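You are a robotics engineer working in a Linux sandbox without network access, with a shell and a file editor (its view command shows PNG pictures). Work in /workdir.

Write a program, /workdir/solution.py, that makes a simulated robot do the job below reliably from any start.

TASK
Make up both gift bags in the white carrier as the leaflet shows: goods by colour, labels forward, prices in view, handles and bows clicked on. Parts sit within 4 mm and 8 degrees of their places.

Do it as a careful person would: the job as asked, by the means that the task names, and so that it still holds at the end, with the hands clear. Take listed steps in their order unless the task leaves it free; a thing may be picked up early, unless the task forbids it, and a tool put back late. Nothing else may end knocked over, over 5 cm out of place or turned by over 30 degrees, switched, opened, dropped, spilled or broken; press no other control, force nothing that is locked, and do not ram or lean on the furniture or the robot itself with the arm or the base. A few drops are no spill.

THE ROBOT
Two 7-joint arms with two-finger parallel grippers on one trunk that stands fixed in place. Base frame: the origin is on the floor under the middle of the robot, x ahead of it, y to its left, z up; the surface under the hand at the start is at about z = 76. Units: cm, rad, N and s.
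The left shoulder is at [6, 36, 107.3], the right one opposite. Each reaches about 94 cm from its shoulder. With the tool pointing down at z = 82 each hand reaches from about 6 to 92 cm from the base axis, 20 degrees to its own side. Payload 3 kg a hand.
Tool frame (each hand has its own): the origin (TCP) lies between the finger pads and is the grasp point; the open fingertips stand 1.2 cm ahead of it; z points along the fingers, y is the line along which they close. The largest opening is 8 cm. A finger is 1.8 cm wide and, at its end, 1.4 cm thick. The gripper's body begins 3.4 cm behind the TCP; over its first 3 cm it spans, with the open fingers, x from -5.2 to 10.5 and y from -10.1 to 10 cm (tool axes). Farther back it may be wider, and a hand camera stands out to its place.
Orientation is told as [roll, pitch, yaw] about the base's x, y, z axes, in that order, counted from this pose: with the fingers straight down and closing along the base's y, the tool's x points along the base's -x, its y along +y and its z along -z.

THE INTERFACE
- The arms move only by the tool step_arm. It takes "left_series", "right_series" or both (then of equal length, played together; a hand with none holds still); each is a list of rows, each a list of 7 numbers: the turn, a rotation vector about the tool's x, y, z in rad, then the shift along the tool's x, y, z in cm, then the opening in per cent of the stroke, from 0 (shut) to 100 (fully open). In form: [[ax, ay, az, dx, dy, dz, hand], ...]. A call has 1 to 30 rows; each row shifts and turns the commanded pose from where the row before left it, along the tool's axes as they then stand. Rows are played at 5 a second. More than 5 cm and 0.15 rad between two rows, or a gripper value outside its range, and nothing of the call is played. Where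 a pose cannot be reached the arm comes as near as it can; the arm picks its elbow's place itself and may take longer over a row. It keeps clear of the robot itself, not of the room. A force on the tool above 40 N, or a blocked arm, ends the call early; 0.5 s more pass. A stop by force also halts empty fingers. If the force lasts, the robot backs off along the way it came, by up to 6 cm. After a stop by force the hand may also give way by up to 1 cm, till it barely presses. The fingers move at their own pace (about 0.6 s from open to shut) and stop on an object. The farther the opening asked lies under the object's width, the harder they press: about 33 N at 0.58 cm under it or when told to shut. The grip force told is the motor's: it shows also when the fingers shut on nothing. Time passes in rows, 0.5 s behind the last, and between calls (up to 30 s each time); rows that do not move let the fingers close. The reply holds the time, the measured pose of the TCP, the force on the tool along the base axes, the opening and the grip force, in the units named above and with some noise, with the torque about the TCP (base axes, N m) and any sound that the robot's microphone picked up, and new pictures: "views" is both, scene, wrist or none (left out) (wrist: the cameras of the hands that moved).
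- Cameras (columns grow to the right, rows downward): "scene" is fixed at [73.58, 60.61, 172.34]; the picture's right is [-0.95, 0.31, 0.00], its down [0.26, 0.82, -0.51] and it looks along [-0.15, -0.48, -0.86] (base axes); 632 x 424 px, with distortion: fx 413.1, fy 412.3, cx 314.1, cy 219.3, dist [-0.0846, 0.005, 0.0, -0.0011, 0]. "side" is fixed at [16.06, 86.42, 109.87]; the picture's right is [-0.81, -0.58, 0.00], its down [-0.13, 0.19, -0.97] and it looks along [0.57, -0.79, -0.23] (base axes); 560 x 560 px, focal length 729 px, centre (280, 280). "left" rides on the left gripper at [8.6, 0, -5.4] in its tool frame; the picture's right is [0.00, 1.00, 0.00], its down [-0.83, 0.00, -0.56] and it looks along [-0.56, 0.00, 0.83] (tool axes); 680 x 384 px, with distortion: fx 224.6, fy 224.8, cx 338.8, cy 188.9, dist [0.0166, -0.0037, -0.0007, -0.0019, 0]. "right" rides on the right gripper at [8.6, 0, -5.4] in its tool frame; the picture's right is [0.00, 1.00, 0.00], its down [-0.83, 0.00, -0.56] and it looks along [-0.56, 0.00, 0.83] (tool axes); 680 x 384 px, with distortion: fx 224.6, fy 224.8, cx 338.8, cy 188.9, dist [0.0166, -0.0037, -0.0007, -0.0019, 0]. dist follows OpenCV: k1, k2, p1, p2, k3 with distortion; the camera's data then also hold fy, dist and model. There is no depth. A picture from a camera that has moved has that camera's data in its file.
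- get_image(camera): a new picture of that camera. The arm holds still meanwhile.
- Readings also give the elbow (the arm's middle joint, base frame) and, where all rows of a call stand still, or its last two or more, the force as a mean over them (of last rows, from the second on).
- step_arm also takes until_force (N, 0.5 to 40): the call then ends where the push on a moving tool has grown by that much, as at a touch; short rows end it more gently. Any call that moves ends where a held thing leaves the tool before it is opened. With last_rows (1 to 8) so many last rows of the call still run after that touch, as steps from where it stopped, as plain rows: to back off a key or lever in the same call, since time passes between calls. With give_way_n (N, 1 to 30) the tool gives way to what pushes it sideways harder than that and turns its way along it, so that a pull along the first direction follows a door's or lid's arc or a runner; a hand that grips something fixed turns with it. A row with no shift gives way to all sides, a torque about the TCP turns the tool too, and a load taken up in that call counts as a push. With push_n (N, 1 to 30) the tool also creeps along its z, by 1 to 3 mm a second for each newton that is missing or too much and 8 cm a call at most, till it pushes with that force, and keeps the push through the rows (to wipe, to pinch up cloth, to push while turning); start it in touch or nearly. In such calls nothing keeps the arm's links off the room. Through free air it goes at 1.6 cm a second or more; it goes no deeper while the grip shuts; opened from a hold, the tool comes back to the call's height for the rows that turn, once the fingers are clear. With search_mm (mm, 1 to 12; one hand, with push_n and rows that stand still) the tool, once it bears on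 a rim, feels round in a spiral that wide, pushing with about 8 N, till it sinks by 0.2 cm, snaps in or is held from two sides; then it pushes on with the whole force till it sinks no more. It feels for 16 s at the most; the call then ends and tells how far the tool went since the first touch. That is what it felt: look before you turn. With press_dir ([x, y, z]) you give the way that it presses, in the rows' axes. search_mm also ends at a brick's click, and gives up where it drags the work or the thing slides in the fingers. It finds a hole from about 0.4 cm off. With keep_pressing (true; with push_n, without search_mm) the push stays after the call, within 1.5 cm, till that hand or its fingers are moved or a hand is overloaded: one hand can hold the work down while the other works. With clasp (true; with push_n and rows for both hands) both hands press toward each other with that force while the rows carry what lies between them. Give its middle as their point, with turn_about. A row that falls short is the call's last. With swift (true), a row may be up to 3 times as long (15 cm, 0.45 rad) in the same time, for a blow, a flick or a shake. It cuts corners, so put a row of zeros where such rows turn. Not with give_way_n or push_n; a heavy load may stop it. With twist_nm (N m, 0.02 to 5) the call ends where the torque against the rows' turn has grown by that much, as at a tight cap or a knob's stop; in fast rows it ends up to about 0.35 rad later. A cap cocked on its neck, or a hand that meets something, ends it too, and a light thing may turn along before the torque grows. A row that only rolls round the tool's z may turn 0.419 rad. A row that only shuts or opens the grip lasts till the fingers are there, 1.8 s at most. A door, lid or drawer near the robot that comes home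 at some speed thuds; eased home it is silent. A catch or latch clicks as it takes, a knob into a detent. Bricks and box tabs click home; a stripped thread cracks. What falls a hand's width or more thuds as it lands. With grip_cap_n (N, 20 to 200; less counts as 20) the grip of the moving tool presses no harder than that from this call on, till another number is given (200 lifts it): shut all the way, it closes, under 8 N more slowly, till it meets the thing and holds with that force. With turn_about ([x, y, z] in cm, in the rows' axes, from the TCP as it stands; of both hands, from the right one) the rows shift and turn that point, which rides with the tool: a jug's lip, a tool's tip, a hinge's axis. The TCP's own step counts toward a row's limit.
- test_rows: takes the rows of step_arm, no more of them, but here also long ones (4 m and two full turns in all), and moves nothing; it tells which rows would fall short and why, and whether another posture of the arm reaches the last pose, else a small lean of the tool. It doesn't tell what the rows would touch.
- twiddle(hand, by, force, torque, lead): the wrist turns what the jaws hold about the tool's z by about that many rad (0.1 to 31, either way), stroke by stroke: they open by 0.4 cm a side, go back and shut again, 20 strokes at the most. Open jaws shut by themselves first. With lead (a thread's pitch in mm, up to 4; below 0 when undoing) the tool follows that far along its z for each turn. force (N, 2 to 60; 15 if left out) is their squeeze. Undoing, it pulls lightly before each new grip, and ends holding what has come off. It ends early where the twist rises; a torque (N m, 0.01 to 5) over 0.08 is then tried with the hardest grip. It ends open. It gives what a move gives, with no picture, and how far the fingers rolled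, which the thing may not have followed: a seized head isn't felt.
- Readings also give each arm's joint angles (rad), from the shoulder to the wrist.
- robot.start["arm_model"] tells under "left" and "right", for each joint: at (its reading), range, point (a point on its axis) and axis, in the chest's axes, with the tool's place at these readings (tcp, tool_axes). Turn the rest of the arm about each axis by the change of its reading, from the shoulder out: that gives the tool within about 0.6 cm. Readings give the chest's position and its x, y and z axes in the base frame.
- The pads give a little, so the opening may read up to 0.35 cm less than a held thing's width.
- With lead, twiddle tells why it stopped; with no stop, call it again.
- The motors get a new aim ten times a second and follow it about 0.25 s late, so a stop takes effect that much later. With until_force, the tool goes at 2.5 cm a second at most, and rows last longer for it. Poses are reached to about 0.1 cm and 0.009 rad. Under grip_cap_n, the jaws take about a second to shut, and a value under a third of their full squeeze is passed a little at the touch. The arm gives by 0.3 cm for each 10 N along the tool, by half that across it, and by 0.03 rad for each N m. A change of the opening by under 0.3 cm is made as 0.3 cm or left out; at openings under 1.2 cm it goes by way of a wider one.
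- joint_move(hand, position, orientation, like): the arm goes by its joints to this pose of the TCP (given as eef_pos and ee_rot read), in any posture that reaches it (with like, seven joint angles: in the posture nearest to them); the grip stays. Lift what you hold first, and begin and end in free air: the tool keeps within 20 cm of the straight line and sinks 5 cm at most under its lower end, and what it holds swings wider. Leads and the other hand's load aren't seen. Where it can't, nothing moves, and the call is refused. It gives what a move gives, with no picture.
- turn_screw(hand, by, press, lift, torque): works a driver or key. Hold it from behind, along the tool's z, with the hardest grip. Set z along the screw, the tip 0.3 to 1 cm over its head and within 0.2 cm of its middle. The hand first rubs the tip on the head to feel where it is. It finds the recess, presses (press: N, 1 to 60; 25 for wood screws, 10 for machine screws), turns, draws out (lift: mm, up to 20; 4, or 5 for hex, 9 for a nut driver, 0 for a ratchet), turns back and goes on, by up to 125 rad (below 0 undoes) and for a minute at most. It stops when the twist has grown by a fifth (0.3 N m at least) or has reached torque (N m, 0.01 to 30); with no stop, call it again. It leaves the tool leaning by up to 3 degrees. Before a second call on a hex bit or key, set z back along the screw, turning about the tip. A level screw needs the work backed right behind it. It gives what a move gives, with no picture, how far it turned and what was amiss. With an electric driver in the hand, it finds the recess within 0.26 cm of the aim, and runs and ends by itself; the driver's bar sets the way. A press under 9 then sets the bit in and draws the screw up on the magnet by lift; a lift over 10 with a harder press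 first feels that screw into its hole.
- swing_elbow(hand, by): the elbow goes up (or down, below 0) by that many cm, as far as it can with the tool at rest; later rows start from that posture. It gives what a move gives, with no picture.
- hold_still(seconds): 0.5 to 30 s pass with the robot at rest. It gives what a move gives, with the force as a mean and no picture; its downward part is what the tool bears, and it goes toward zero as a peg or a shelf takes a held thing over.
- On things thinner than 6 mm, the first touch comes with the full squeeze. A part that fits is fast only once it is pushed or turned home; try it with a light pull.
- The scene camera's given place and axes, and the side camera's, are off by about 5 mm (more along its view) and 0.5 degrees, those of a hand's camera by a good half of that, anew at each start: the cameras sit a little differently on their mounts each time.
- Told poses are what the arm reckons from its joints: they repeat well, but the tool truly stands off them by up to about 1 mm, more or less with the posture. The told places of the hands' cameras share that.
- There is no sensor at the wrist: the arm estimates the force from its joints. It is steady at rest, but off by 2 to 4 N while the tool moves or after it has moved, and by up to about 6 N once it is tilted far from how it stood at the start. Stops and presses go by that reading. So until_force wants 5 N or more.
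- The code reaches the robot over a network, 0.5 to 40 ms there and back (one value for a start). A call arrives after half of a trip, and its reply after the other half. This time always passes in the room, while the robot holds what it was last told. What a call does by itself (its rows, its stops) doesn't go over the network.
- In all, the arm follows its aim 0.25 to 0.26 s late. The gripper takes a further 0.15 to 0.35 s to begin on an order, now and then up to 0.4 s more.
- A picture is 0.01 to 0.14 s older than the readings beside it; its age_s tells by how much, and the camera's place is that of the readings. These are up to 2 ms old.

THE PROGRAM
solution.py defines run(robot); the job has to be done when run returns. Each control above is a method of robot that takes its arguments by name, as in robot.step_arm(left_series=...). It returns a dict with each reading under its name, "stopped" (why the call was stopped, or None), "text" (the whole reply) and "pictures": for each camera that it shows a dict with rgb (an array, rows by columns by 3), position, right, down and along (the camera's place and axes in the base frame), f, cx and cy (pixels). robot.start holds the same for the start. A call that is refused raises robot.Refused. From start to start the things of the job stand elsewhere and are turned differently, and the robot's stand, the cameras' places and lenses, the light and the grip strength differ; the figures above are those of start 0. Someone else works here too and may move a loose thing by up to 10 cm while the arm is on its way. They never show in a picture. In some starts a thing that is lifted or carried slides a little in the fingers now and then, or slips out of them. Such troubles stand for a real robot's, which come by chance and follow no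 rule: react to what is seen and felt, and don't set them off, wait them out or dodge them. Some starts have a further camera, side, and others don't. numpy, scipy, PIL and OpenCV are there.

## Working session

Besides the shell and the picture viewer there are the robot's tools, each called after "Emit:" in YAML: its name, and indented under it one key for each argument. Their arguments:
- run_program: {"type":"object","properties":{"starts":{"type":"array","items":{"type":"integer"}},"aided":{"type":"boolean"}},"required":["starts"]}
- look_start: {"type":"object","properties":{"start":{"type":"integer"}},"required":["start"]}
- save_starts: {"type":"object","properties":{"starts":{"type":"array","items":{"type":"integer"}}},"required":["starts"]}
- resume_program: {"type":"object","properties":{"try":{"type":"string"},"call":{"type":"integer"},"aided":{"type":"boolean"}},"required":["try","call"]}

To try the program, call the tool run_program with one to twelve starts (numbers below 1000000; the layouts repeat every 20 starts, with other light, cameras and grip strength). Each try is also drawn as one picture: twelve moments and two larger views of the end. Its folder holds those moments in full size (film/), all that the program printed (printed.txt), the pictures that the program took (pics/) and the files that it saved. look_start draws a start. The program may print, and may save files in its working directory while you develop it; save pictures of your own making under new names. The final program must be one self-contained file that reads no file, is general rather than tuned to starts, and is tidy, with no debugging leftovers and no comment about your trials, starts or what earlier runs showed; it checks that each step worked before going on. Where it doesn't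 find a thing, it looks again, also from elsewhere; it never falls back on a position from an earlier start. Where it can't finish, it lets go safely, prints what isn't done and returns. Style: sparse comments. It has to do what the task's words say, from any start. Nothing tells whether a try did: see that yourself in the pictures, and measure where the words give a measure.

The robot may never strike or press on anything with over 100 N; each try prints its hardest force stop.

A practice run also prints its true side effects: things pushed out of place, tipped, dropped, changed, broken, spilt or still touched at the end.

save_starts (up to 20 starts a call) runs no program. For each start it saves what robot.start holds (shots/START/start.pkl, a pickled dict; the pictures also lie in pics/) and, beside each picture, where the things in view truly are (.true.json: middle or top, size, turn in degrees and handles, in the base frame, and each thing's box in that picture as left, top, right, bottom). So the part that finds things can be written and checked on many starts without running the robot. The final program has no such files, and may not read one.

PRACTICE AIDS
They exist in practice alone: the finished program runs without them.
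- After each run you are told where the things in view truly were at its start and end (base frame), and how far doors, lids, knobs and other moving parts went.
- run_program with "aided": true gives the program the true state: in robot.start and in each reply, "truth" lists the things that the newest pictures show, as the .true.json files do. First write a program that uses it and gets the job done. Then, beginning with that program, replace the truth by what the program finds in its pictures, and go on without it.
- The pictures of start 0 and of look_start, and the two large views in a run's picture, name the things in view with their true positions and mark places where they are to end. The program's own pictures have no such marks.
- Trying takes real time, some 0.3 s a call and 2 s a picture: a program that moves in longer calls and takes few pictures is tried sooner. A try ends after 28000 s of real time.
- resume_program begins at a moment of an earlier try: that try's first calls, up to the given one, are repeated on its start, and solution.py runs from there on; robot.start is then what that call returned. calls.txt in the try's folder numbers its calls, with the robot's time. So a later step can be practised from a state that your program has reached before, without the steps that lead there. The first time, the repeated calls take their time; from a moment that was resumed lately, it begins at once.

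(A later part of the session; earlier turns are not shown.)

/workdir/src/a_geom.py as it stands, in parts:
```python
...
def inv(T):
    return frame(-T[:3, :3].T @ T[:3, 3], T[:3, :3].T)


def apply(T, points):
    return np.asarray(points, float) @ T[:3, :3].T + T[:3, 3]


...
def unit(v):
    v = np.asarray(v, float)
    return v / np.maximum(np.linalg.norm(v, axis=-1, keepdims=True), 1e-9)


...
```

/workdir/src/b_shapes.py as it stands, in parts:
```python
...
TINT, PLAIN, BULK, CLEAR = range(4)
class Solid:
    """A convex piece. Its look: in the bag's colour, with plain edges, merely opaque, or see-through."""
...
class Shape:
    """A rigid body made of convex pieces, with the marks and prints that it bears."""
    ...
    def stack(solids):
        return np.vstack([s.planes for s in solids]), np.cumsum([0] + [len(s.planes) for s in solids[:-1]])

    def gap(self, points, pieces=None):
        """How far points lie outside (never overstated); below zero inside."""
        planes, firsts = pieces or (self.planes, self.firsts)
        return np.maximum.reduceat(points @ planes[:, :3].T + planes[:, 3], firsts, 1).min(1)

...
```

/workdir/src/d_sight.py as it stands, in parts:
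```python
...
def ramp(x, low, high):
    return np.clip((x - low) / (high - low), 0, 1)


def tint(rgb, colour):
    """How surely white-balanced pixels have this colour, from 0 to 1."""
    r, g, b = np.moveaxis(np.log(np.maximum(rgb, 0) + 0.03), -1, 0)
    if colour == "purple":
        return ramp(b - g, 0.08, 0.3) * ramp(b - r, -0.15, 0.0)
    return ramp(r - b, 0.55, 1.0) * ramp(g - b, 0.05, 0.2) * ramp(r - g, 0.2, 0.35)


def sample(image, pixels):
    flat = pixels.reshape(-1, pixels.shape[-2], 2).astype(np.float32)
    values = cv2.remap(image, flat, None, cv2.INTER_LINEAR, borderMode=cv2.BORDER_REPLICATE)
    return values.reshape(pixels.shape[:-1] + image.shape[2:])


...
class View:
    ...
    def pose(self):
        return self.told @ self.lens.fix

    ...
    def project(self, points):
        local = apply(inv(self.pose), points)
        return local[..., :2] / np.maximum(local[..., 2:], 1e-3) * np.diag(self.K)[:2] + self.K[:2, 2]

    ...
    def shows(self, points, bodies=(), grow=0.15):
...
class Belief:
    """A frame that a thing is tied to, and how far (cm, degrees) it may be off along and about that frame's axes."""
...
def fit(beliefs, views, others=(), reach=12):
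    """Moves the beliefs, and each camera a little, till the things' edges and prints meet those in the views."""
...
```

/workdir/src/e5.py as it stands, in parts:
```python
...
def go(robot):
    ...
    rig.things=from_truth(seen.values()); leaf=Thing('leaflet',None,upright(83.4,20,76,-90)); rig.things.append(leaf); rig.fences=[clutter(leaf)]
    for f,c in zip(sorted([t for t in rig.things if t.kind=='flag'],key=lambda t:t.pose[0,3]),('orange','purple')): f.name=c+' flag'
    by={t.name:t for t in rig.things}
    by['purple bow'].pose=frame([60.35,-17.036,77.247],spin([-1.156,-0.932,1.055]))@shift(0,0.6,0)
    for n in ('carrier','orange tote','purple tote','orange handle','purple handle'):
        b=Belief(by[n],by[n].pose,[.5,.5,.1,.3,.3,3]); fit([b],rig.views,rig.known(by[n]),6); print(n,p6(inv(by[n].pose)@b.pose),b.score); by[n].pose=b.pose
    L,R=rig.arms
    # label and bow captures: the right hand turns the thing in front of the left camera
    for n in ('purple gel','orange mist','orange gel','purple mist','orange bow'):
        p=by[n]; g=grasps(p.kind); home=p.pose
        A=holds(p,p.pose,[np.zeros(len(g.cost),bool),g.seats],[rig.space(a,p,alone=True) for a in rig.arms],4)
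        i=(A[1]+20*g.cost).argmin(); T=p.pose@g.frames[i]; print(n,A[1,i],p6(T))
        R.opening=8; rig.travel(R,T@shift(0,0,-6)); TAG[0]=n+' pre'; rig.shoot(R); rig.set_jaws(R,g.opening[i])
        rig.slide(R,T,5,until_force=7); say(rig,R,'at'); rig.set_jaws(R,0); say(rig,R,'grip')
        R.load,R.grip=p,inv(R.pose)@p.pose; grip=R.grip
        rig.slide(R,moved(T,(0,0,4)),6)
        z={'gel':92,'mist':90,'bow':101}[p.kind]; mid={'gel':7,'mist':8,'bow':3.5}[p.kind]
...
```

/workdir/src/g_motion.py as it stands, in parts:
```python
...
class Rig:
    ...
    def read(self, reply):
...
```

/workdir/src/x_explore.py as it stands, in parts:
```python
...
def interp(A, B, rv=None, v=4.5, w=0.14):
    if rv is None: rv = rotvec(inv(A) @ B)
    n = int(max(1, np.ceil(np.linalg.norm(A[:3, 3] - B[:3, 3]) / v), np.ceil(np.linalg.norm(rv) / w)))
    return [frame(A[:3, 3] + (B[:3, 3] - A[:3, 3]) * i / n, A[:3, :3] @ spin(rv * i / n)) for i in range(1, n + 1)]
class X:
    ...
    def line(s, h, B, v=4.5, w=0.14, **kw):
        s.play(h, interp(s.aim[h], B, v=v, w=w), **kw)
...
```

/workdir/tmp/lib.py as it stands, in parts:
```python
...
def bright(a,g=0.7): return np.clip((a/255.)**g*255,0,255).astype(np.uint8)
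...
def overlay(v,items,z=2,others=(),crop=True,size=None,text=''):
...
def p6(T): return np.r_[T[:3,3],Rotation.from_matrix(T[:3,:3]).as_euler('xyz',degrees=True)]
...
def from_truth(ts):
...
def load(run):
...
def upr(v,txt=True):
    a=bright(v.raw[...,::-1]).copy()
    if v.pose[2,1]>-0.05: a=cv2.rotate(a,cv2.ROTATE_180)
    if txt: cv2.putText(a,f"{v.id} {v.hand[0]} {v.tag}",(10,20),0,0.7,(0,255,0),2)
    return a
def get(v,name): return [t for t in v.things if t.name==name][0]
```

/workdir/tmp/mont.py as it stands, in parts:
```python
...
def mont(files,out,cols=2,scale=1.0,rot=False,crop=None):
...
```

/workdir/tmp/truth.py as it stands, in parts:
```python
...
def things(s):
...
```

View /workdir/start0/pics/000_scene.png

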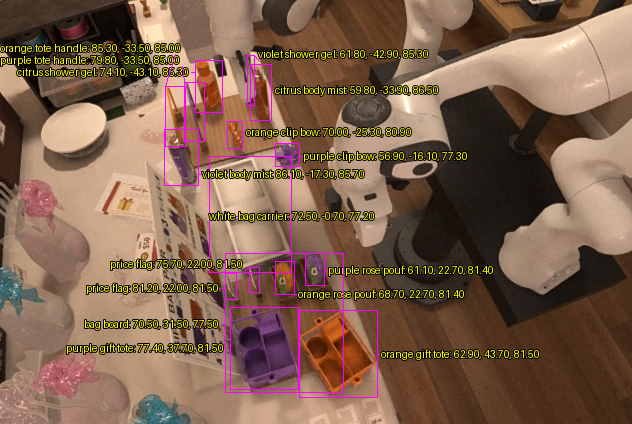

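```bash
cd /workdir && cat tmp/bow2.py tmp/truth.py tmp/mont.py; python - <<'E'
import sys; sys.path.insert(0,'tmp')
from truth import things
for t in things(0): print({k:v for k,v in t.items() if k!='box'})
E
ls runs/003_start0/pics | head -30; ls runs/007_start0
```

```text
exec(open('tmp/lib.py').read())
from scipy import ndimage
V=load(7); V0=oldviews(pickle.load(open('tmp/S0.pkl','rb')))
def clip(w=.9,t=.58,g=.36,h=1.15,top=2.7): return [box((-w,w),(-t,t),(h,top),TINT),box((-w,w),(-t,-g),(0,h),TINT),box((-w,w),(g,t),(0,h),TINT)]
fanb=Solid([(x, y, z) for x, z in ((1,2.6),(3.3, 1.5), (3.9, 3.5), (3.2, 5.6), (1.3, 7)) for x in (-x, x) for y in (-1, 1) if z>2],BULK)
wings=[Solid([(s*x,y,z) for x,z in((1,2.6),(3.4,1.3),(4,2.2),(4,3.5)) for y in(-1.1,1.1)],BULK) for s in(-1,1)]
class Rel(View):
    def __init__(s,v,T,colour=None):
        s.__dict__.update(v.__dict__); s.told=inv(T)@v.pose; s.lens=Lens(); s.lens.white=v.lens.white; s.screens=[(a,inv(T)@b) for a,b in v.screens]
        if colour: s.colour=colour
def align(views,sh,spread=(.5,.5,.5,5,5,5),reach=8,common=False):
    th=Thing('bow',views[0].colour,np.eye(4),sh); b=Belief(th,th.pose,spread); d=fit([b],views,reach=reach); c=th.middle
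    D=[inv(v.pose)@shift(*c)@twist(x)@shift(*-c)@v.pose for v,x in zip(views,d)]
    m=twist(np.mean([np.r_[x[:3,3],rotvec(x)] for x in D],0))
    out=[Rel(v,b.pose) for v in views]
    if common:
        for v in out: v.told=v.told@m
    return out,b
H=[Rel(v,get(v,'orange bow').pose,'orange') for v in V[53:69]]
sh=Shape(clip()+[fanb]+wings)
for i in range(6): H,b=align(H,sh,common=True)
print(b.score,p6(inv(get(V[60],'orange bow').pose)@V[60].pose@inv(H[7].pose)))
St=[Rel(v,upright(70-.07,-25.3+.05,77.42,-90),'orange') for v in V0[25:30]]
LY=frame([60.35,-17.036,77.247],spin([-1.156,-0.932,1.055]))@shift(0,0.6,0)
r=.08; g=np.stack(np.meshgrid(np.arange(-4.4,4.4,r),np.arange(-2.4,2.4,r),np.arange(1,7.4,r),indexing='ij'),-1); P=g.reshape(-1,3)
def mask(v):
    rr,gg,bb=np.moveaxis(np.log(cv2.GaussianBlur(v.rgb,(0,0),.6)+.03),-1,0)
    m=(rr-bb>.62)&(rr-gg>.3) if v.colour=='orange' else (bb-gg>.17)
    m=cv2.morphologyEx(m.astype(np.uint8),cv2.MORPH_CLOSE,np.ones((3,3)))
    lab,n=ndimage.label(m==0); sz=np.bincount(lab.ravel()); m[(sz[lab]<400)]=1
    m[(cv2.erode((v.raw.min(2)>200).astype(np.uint8),np.ones((1,1)))>0)&(cv2.morphologyEx(m,cv2.MORPH_CLOSE,np.ones((11,11)))>0)]=1
    return m
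def carve(views,allow=1):
    miss=np.zeros(len(P))
    for v in views:
        live=np.nonzero(miss<=allow)[0]; m=mask(v)
        px=v.project(P[live]); val=m[np.clip(px[:,1].round().astype(int),0,383),np.clip(px[:,0].round().astype(int),0,679)]
        out=live[val<.5]; eye=v.pose[:3,3]
        out=out[v.shows(eye+(P[out]-eye)*1.02,grow=.1)]; miss[out]+=1
    O=(miss<=allow).reshape(g.shape[:3]); O=ndimage.binary_opening(ndimage.binary_closing(O,iterations=2),iterations=2)
    return O
def simplify(p,n):
    c=p[ConvexHull(p).vertices]; pick=list({int(f(c[:,k])) for k in range(3) for f in(np.argmin,np.argmax)})
    while len(pick)<n:
        e=ConvexHull(c[pick],qhull_options='QJ').equations; pick.append(int((c@e[:,:3].T+e[:,3]).max(1).argmax()))
    return c[pick]
def pieces(O,K=9,n=18):
    p=g[O]; p=p[~((np.abs(p[:,0])<1.3)&(p[:,2]<2.6))]
    a=np.degrees(np.arctan2(p[:,0],p[:,2]-3.0)); out=[]
    e=np.r_[-180,np.linspace(-88,88,K-1),180]
    for lo,hi in zip(e,e[1:]):
        q=p[(a>=lo-3)&(a<=hi+3)]; q=q[np.hypot(q[:,0],q[:,2]-3)>.7]; s=simplify(q,n); c=s.mean(0); out.append(s+unit(s-c)*.07)
    return out
def model(ps): return Shape(clip()+[Solid(p,TINT) for p in ps]+[box((-.5,.5),(-1.1,.6),(2.6,3.7),BULK)],step=.4)
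O=carve(H,0); ps=pieces(O); sh=model(ps)
St,b=align(St,sh,(.2,.2,.1,1,1,1.5)); print('stand',p6(b.pose),b.score)
O=carve(H+St,0); ps=pieces(O); sh=model(ps)
best=[]
for flip in (0,180):
    L=[Rel(v,LY@turn(EZ,flip),'purple') for v in V0[18:25]]
    for k in range(3): L,b=align(L,sh,(.5,.5,.5,10,10,10),12)
    print('lying',flip,b.score,p6(V0[18].pose@inv(L[0].pose))); best.append((b.score,L))
L=max(best,key=lambda x:x[0])[1]
for it in range(3):
    O=carve(H+St+L,1); ps=pieces(O); sh=model(ps)
    H,b1=align(H,sh,common=True); St,b2=align(St,sh,(.2,.2,.1,1,1,1.5)); L,b3=align(L,sh); print(b1.score,b2.score,b3.score,g[O].min(0),g[O].max(0))
T=V0[18].pose@inv(L[0].pose); print(p6(T),'centre',apply(T,(0,0,3.5)),'low',apply(T,sh.corners)[:,2].min(),'tilt',np.degrees(np.arccos(T[2,2])),heading(T[:3,0]))
pickle.dump((ps,T,[(v.raw,v.K,v.pose,v.lens.white,v.colour,v.screens and [b for a,b in v.screens]) for v in H+St+L]),open('tmp/bow.pkl','wb'))
mont([overlay(v,[(sh,np.eye(4))],4,size=320) for v in H[::2]+St+L[:5]],'tmp/a.png',6)
def pic(a): return cv2.resize((a/a.max()*255).astype(np.uint8).T[::-1],None,fx=4,fy=4,interpolation=0)
mont([cv2.cvtColor(pic(O.sum(k)),8) for k in (1,0,2)],'tmp/b.png',3)
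B=cv2.imread('tmp/b.png'); cv2.imwrite('tmp/a.png',np.vstack([cv2.imread('tmp/a.png'),np.pad(B,((0,0),(0,1920-B.shape[1]),(0,0)))]))
import json
def things(s):
    th={}
    for c in ['scene','left','right','side']:
        try: d=json.load(open(f'/workdir/shots/{s}/pics/000_{c}.true.json'))
        except: continue
        for t in d['things']:
            th[(t['name'],tuple(t['centre']))]=t
    return [th[k] for k in sorted(th)]
import cv2,sys,numpy as np,glob
def mont(files,out,cols=2,scale=1.0,rot=False,crop=None):
    ims=[cv2.imread(f) if isinstance(f,str) else f for f in files]
    if crop: ims=[i[crop[1]:crop[3],crop[0]:crop[2]] for i in ims]
    if rot: ims=[cv2.rotate(i,cv2.ROTATE_180) for i in ims]
    ims=[cv2.resize(i,None,fx=scale,fy=scale,interpolation=cv2.INTER_CUBIC) for i in ims]
    h=max(i.shape[0] for i in ims); w=max(i.shape[1] for i in ims)
    rows=-(-len(ims)//cols); M=np.zeros((rows*h,cols*w,3),np.uint8)
    for k,i in enumerate(ims): M[k//cols*h:k//cols*h+i.shape[0],k%cols*w:k%cols*w+i.shape[1]]=i
    cv2.imwrite(out,M)
{'name': 'bag board', 'centre': [70.5, 31.5, 77.5], 'size': [26.6, 25.0, 3.0], 'yaw': -90.0, 'tilt': 0, 'foot_top_z': [76.0, 79.0]}
{'name': 'citrus body mist', 'centre': [59.8, -33.9, 86.5], 'size': [4.5, 4.5, 19.4], 'yaw': -38.0, 'tilt': 0, 'foot_top_z': [76.8, 96.2]}
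{'name': 'citrus shower gel', 'centre': [74.1, -43.1, 85.3], 'size': [6.6, 4.5, 17.0], 'yaw': -137.0, 'tilt': 0, 'foot_top_z': [76.8, 93.8]}
{'name': 'orange clip bow', 'centre': [70.0, -25.3, 80.9], 'size': [7.9, 3.5, 7.0], 'yaw': -90.0, 'tilt': 0, 'foot_top_z': [77.4, 84.4]}
{'name': 'orange gift tote', 'centre': [62.9, 43.7, 81.5], 'size': [15.6, 10.8, 9.5], 'yaw': -76.0, 'tilt': 0, 'foot_top_z': [76.8, 86.3]}
{'name': 'orange rose pouf', 'centre': [68.7, 22.7, 81.4], 'size': [6.7, 4.1, 9.2], 'yaw': -90.0, 'tilt': 0, 'foot_top_z': [76.8, 86.0]}
{'name': 'orange tote handle', 'centre': [85.3, -33.5, 85.0], 'size': [15.0, 0.6, 16.4], 'yaw': -90.0, 'tilt': 0, 'foot_top_z': [76.8, 93.2]}
{'name': 'price flag', 'centre': [75.7, 22.0, 81.5], 'size': [4.2, 0.2, 9.5], 'yaw': -90.0, 'tilt': 3, 'foot_top_z': [76.8, 86.3]}
{'name': 'price flag', 'centre': [81.2, 22.0, 81.5], 'size': [4.2, 0.2, 9.5], 'yaw': -90.0, 'tilt': 3, 'foot_top_z': [76.8, 86.3]}
{'name': 'purple clip bow', 'centre': [56.9, -16.1, 77.3], 'size': [7.9, 3.5, 7.0], 'yaw': -105.0, 'tilt': 80, 'foot_top_z': [74.9, 79.6]}
{'name': 'purple gift tote', 'centre': [77.4, 37.7, 81.5], 'size': [15.6, 10.8, 9.5], 'yaw': -90.0, 'tilt': 0, 'foot_top_z': [76.8, 86.3]}
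{'name': 'purple rose pouf', 'centre': [61.1, 22.7, 81.4], 'size': [6.7, 4.1, 9.2], 'yaw': -90.0, 'tilt': 0, 'foot_top_z': [76.8, 86.0]}
{'name': 'purple tote handle', 'centre': [79.8, -33.5, 85.0], 'size': [15.0, 0.6, 16.4], 'yaw': -90.0, 'tilt': 0, 'foot_top_z': [76.8, 93.2]}
{'name': 'violet body mist', 'centre': [86.1, -17.3, 85.7], 'size': [4.5, 4.5, 19.4], 'yaw': 94.0, 'tilt': 0, 'foot_top_z': [76.0, 95.4]}
{'name': 'violet shower gel', 'centre': [61.8, -42.9, 85.3], 'size': [6.6, 4.5, 17.0], 'yaw': -90.0, 'tilt': 0, 'foot_top_z': [76.8, 93.8]}
{'name': 'white bag carrier', 'centre': [72.5, -0.7, 77.2], 'size': [33.0, 13.2, 2.4], 'yaw': -87.0, 'tilt': 0, 'foot_top_z': [76.0, 78.4]}
000_left.json
000_left.png
000_right.json
000_right.png
000_scene.json
000_scene.png
000_side.json
000_side.png
005_left.json
005_left.png
007_left.json
007_left.png
009_left.json
009_left.png
011_left.json
011_left.png
013_left.json
013_left.png
016_left.json
016_left.png
018_left.json
018_left.png
calls.txt
film
film.png
log.pkl
pics
printed.txt
solution.py
```

```bash
cd /workdir && python - <<'E'
exec(open('tmp/lib.py').read())
V=load(7)
mont([upr(v) for v in V[:16]],'tmp/a.png',4,0.72)
fs=sorted(glob.glob('runs/003_start0/pics/0*_left.png'))
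print(fs)
mont(fs[1:],'tmp/b.png',3,0.9,rot=True)
E
```

```text
['runs/003_start0/pics/000_left.png', 'runs/003_start0/pics/005_left.png', 'runs/003_start0/pics/007_left.png', 'runs/003_start0/pics/009_left.png', 'runs/003_start0/pics/011_left.png', 'runs/003_start0/pics/013_left.png', 'runs/003_start0/pics/016_left.png', 'runs/003_start0/pics/018_left.png']
```

View /workdir/tmp/a.png

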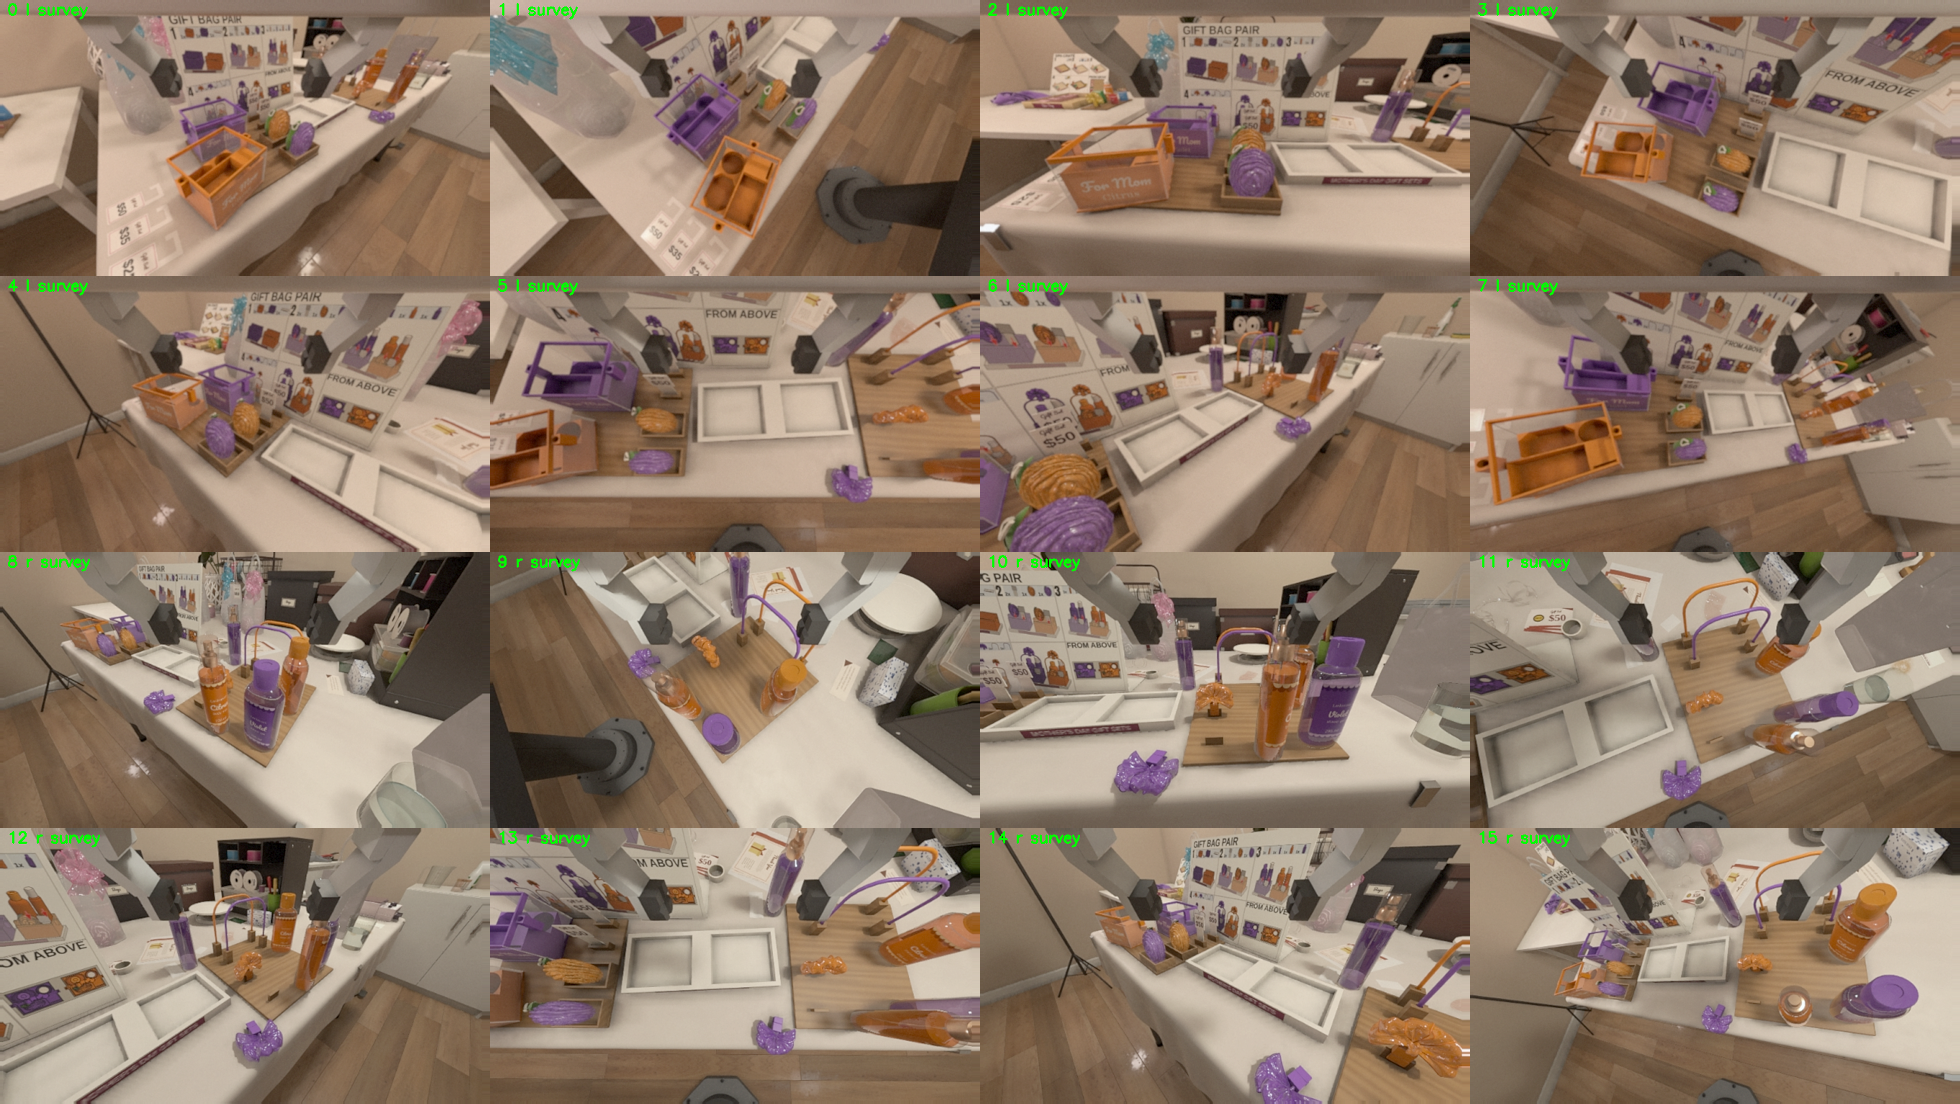

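View /workdir/tmp/b.png

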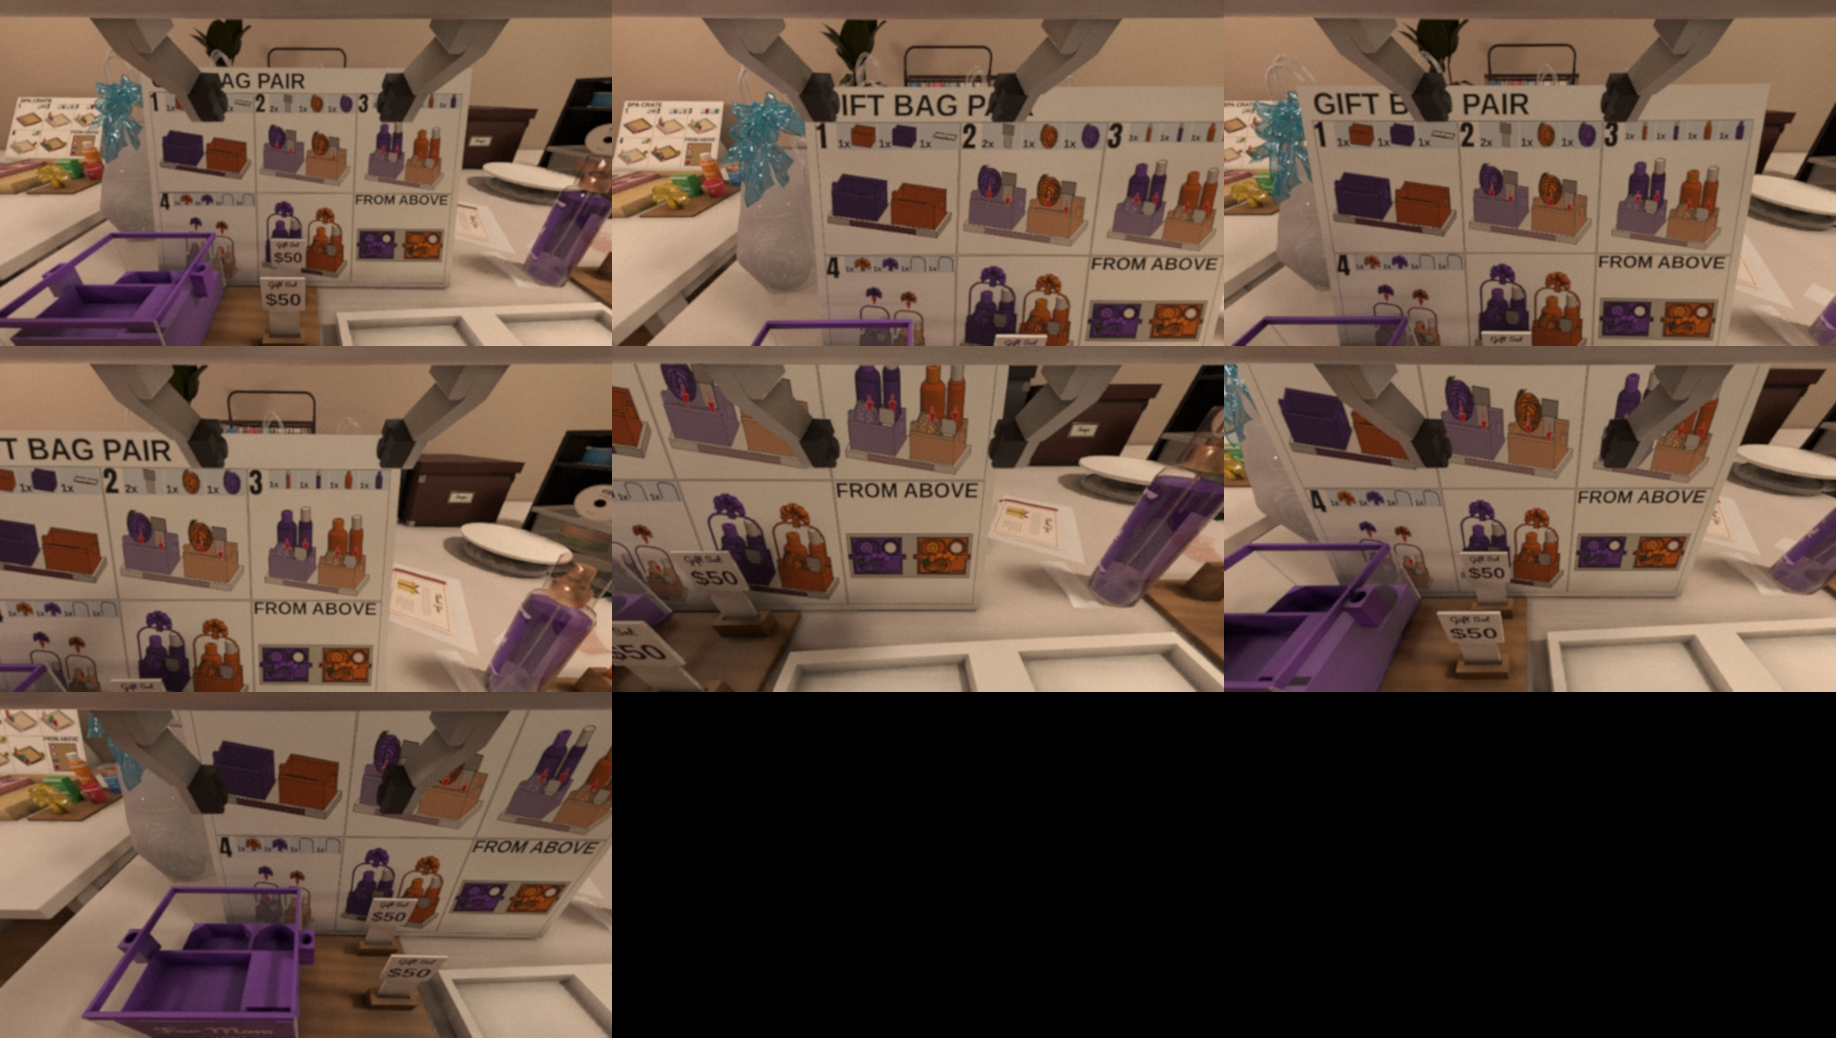

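```bash
cd /workdir && python - <<'E'
exec(open('tmp/lib.py').read())
V=load(7)
print(len(V),[(v.id,v.tag) for v in V[78:]])
p=get(V[82],'purple pouf')
mont([overlay(v,[(p.shape,p.pose)],4,size=470) for v in V[80:88]],'tmp/a.png',4)
E
```

```text
89 [(78, 'orange bow tilt'), (79, 'orange bow tilt'), (80, 'purple pouf'), (81, 'purple pouf'), (82, 'purple pouf'), (83, 'purple pouf'), (84, 'purple pouf'), (85, 'purple pouf'), (86, 'purple pouf'), (87, 'purple pouf'), (88, 'flag')]
```

View /workdir/tmp/a.png

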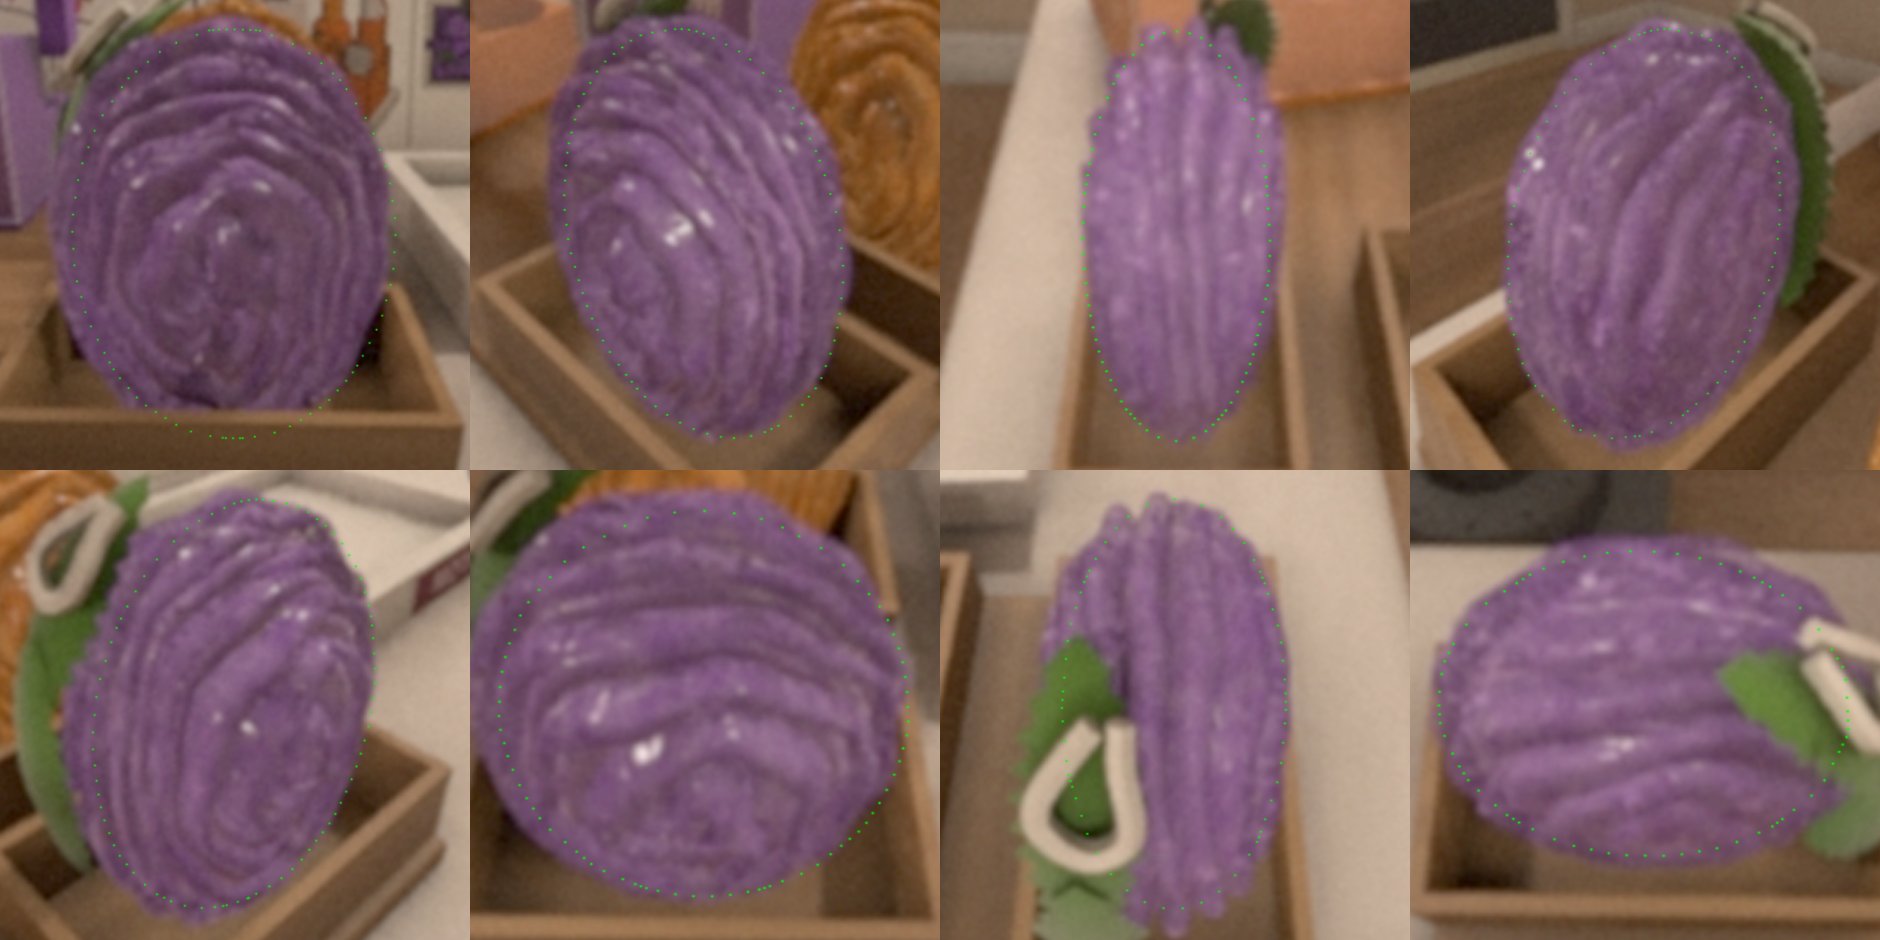

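```bash
cd /workdir && cat > tmp/pouf.py <<'E'
exec(open('tmp/lib.py').read())
from scipy.optimize import minimize
V=load(7); p=get(V[82],'purple pouf'); W=V[80:88]
M=[cv2.GaussianBlur(tint(v.rgb,'purple').astype(np.float32),(0,0),1.0) for v in W]
def green(rgb):
    r,g,b=np.moveaxis(np.log(np.maximum(rgb,0)+.03),-1,0); return ramp(g-r,.03,.15)*ramp(g-b,.1,.3)
def pts(x,n=24,m=40):
    cx,cy,cz,a,b,c,e,f=x
    u=np.linspace(-np.pi/2,np.pi/2,n)[:,None]; w=np.linspace(0,2*np.pi,m,endpoint=False)[None]
    s=lambda t,e: np.sign(t)*np.abs(t)**e
    P=np.stack([cx+a*s(np.cos(u),e)*np.cos(w),cy+b*s(np.cos(u),f)*np.sin(w),cz+c*np.sin(u)+0*w],-1).reshape(-1,3)
    return P[P[:,2]>0]
def cost(x):
    P=apply(p.pose,pts(x)); tot=0
    for v,m in zip(W,M):
        u=v.project(P); h=u[ConvexHull(u).vertices]; h=np.vstack([h,h[:1]]); d=np.r_[0,np.cumsum(np.linalg.norm(np.diff(h,axis=0),axis=1))]
        t=np.linspace(0,d[-1],150,endpoint=False); q=np.c_[np.interp(t,d,h[:,0]),np.interp(t,d,h[:,1])]
        n=unit(np.roll(q,-1,0)-np.roll(q,1,0))[:,::-1]*(1,-1)
        for k in (1.5,3): tot+=(sample(m,(q-k*n)[None])-sample(m,(q+k*n)[None])).mean()
    return -tot/16
x=np.array([-.1,0.05,4.5,3.45,2.1,4.6,1,1])
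for i in range(2): r=minimize(cost,x,method='Powell',options=dict(xtol=.01,ftol=1e-4),bounds=[(v-.5,v+.5) for v in x]); x=r.x; print(x,r.fun)
# leaf
r=.1; g=np.stack(np.meshgrid(np.arange(-5,1,r),np.arange(-1,4,r),np.arange(1,11,r),indexing='ij'),-1).reshape(-1,3)
body=Shape([Solid(pts(x,12,20),TINT)]); g=g[body.gap(g)>-.15]
hit=np.zeros(len(g)); n=hit.copy()
for v in W+V[:8]:
    P=apply(p.pose,g); ok=v.shows(P,[(body,p.pose)],-.15); G=green(v.rgb).astype(np.float32)
    val=np.concatenate([sample(G,v.project(P[i:i+30000])[None])[0] for i in range(0,len(P),30000)]); hit+=ok*(val>.3); n+=ok
k=(hit>=4)&(hit>.6*n); L=g[k]; print(len(L),L.min(0),L.max(0),L.mean(0))
for z in np.arange(2,10,1.): 
    q=L[np.abs(L[:,2]-z)<.3]
    if len(q): print(z,q.min(0),q.max(0))
mont([overlay(v,[(body,p.pose)],4,size=400) for v in W],'tmp/a.png',4)
E
python tmp/pouf.py
```

```text
[-0.23  0.09  4.52  3.5   2.1   4.45  0.88  0.68] -0.6898425
[-0.23  0.09  4.52  3.49  2.1   4.44  0.89  0.67] -0.68973714
4515 [-3.9  0.6  1.5] [-1.2  2.1  9.3] [-3.18  1.41  4.93]
2.0 [-3.5  1.1  1.7] [-2.6  1.7  2.2]
3.0 [-3.8  1.   2.7] [-1.9  1.9  3.2]
4.0 [-3.9  0.7  3.7] [-2.7  2.   4.2]
5.0 [-3.9  0.6  4.7] [-2.6  2.   5.2]
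6.0 [-3.9  0.7  5.7] [-2.7  1.9  6.2]
7.0 [-3.6  0.7  6.7] [-2.2  1.9  7.2]
8.0 [-2.5  1.2  7.7] [-2.   1.6  8.2]
9.0 [-2.   0.7  8.7] [-1.2  1.6  9.2]
```

View /workdir/tmp/a.png

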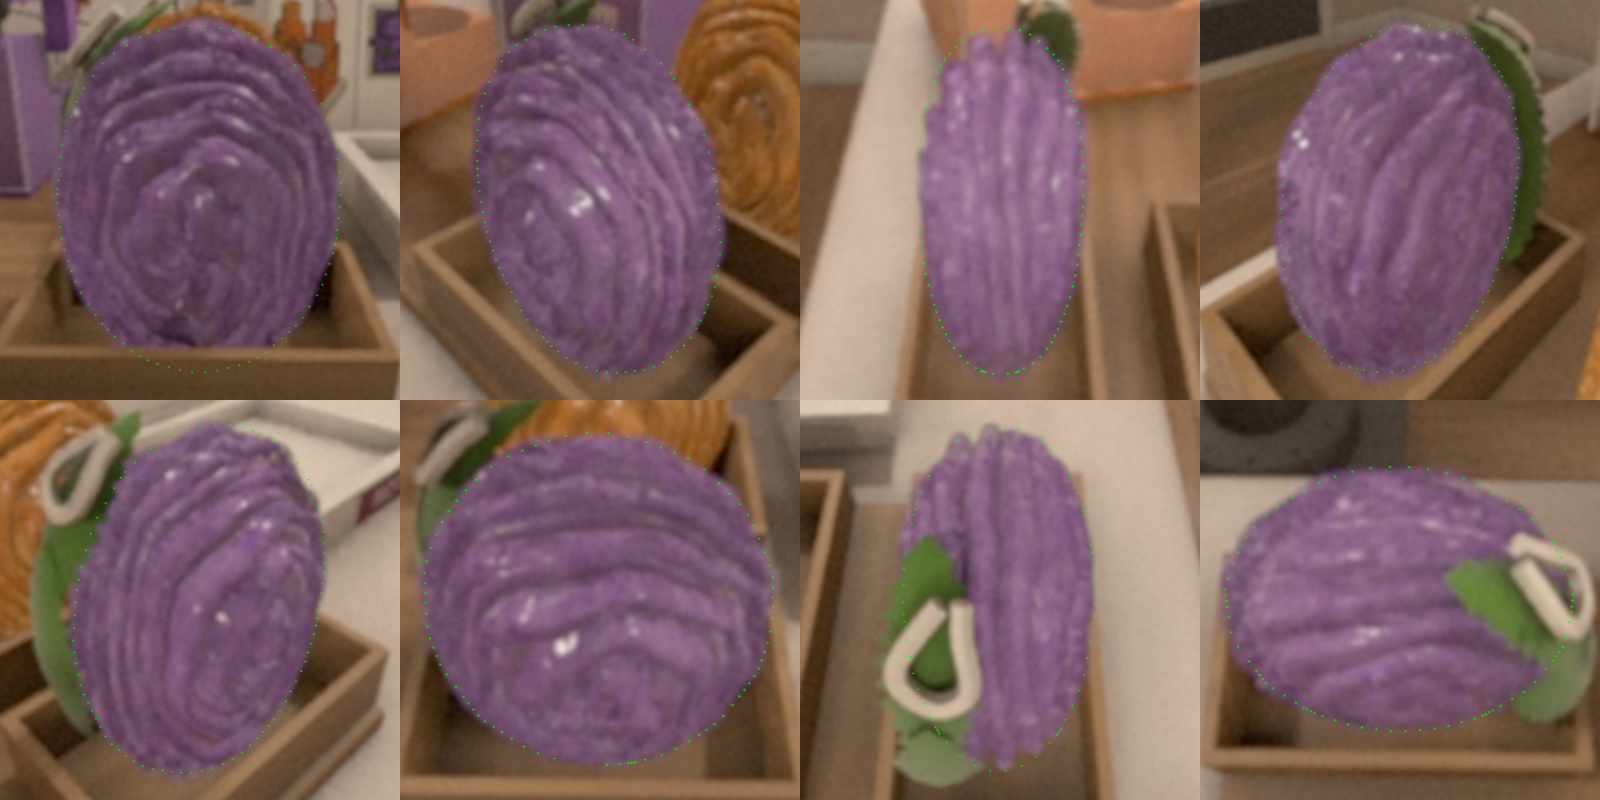

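```bash
cd /workdir && cat > tmp/lab1.py <<'E'
exec(open('tmp/lib.py').read())
V=load(7)
def wrapped(a,b):
    t=np.linspace(-np.pi,np.pi,721); x,y=a*np.sin(t),-b*np.cos(t); s=np.r_[0,np.cumsum(np.hypot(np.diff(x),np.diff(y)))]; s-=s[360]
    def f(u,v):
        w=np.interp(u,s,t); return np.stack([a*np.sin(w),-b*np.cos(w),v],-1),unit(np.stack([b*np.sin(w),-a*np.cos(w),0*w],-1))
    return f
out=[]
for name,ids in (('purple gel',range(17,24)),('orange gel',range(35,42)),('orange mist',range(26,33)),('purple mist',range(44,51))):
    f=wrapped(3.3,2.25) if 'gel' in name else wrapped(2.25,2.25)
    U,W=np.meshgrid(np.arange(-5.5,5.5,.05),np.arange(14,1,-.05)); P,N=f(U,W)
    for i in ids:
        v=V[i]; t=[t for t in from_truth(v.log['truth']) if t.name==name]
        if not t: continue
        t=t[0]; own=get(v,name); 
        eye=apply(inv(own.pose),v.pose[:3,3]); az=np.degrees(np.arctan2(eye[0],-eye[1]))
        print(name,i,v.tag,'az %.0f'%az,p6(inv(own.pose)@t.pose))
        if abs(az)>70: continue
        b=Belief(own,own.pose,(.3,.3,.3,1,1,.01)); fit([b],[v],reach=5); print('    ',p6(inv(own.pose)@b.pose),b.score)
        im=bright(sample(v.raw,v.project(apply(b.pose,P))))[...,::-1].copy(); cv2.putText(im,f'{i} {az:.0f}',(3,14),0,.5,(0,255,0),1); cv2.line(im,(110,0),(110,8),(0,255,0)); out.append(im)
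mont(out,'tmp/a.png',6,1.45)
E
python tmp/lab1.py
```

```text
purple gel 17 purple gel turn az 105 [ 0.07 -0.04  0.    0.    0.   -0.25]
purple gel 18 purple gel turn az 15 [-0.05 -0.05 -0.03  0.06  0.1   0.45]
     [-0.09 -0.46  0.51 -0.37  0.14 -0.  ] 0.7126862019963351
purple gel 19 purple gel turn az -30 [-0.07 -0.04  0.04  0.11  0.2  -0.35]
     [-0.09 -0.38  0.54  0.22  0.12 -0.  ] 0.6645483513317347
purple gel 20 purple gel turn az -75 [-0.    0.04  0.02  0.19 -0.24 -0.1 ]
purple gel 21 purple gel turn az -120 [ 0.   -0.06 -0.03 -0.08 -0.02 -0.19]
purple gel 22 purple gel turn az -165 [ 0.01 -0.06 -0.05 -0.01 -0.13 -0.23]
purple gel 23 purple gel turn az 150 [ 0.04 -0.07  0.02 -0.07 -0.23  0.55]
orange gel 35 orange gel turn az 134 [ 0.01 -0.05  0.01 -0.11 -0.   -0.04]
orange gel 36 orange gel turn az 44 [-0.01 -0.04 -0.01  0.11  0.   -0.34]
     [ 0.4  -0.64  0.71  0.52  0.27  0.  ] 0.6670446137753202
orange gel 37 orange gel turn az -1 [ 0.02  0.02 -0.06  0.06  0.17  0.14]
     [-0.02  0.08  0.26  0.29 -0.39 -0.  ] 0.6741060228063729
orange gel 38 orange gel turn az -46 [-0.04  0.   -0.04  0.11 -0.11 -0.01]
     [-0.1  -0.2   0.45  0.67 -0.26 -0.  ] 0.3875757169216276
orange gel 39 orange gel turn az -91 [ 0.05 -0.03 -0.06  0.23 -0.12  0.07]
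orange gel 40 orange gel turn az -136 [ 0.05  0.06 -0.04  0.29 -0.12  0.27]
orange gel 41 orange gel turn az 179 [-0.   -0.01  0.05 -0.   -0.11  0.06]
orange mist 26 orange mist turn az 45 [-0.02 -0.05  0.   -0.23  0.11 -0.59]
     [-0.2  -0.08  0.1  -0.8  -1.27  0.01] 0.5217354349863591
orange mist 27 orange mist turn az -45 [ 0.02  0.05  0.02  0.17  0.   -0.6 ]
     [-0.19 -0.12  0.3   0.33 -0.35 -0.  ] 0.6260452569081412
orange mist 28 orange mist turn az -90 [ 0.   -0.03 -0.    0.12 -0.06 -0.75]
orange mist 29 orange mist turn az -135 [ 0.02  0.06 -0.    0.17 -0.17  0.28]
orange mist 30 orange mist turn az 180 [ 0.04  0.07  0.01  0.29 -0.28 -0.59]
orange mist 31 orange mist turn az 135 [ 0.07  0.07  0.01  0.17 -0.4   0.09]
orange mist 32 orange mist turn az 90 [ 0.05 -0.04 -0.02 -0.23 -0.17  0.29]
purple mist 44 purple mist turn az -123 [-0.02 -0.01 -0.01 -0.22 -0.06  0.72]
purple mist 45 purple mist turn az 147 [ 0.01  0.01  0.04  0.08 -0.32  0.69]
purple mist 46 purple mist turn az 102 [-0.07 -0.01  0.04 -0.15  0.13  0.98]
purple mist 47 purple mist turn az 57 [-0.02 -0.02 -0.05 -0.1   0.15  0.54]
     [-0.41 -0.06 -0.03 -0.26  0.33 -0.  ] 0.6313345260274981
purple mist 48 purple mist turn az 12 [-0.12 -0.01  0.02 -0.15  0.13  0.85]
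     [-0.1  -0.21  0.31  0.62  0.22  0.  ] 0.7747022554457798
purple mist 49 purple mist turn az -33 [-0.04 -0.02  0.05 -0.19  0.29  0.89]
     [-0.    0.05  0.14 -0.04  0.28 -0.  ] 0.5622910459450834
purple mist 50 purple mist turn az -78 [-0.1  -0.01  0.    0.13  0.2   0.89]
```

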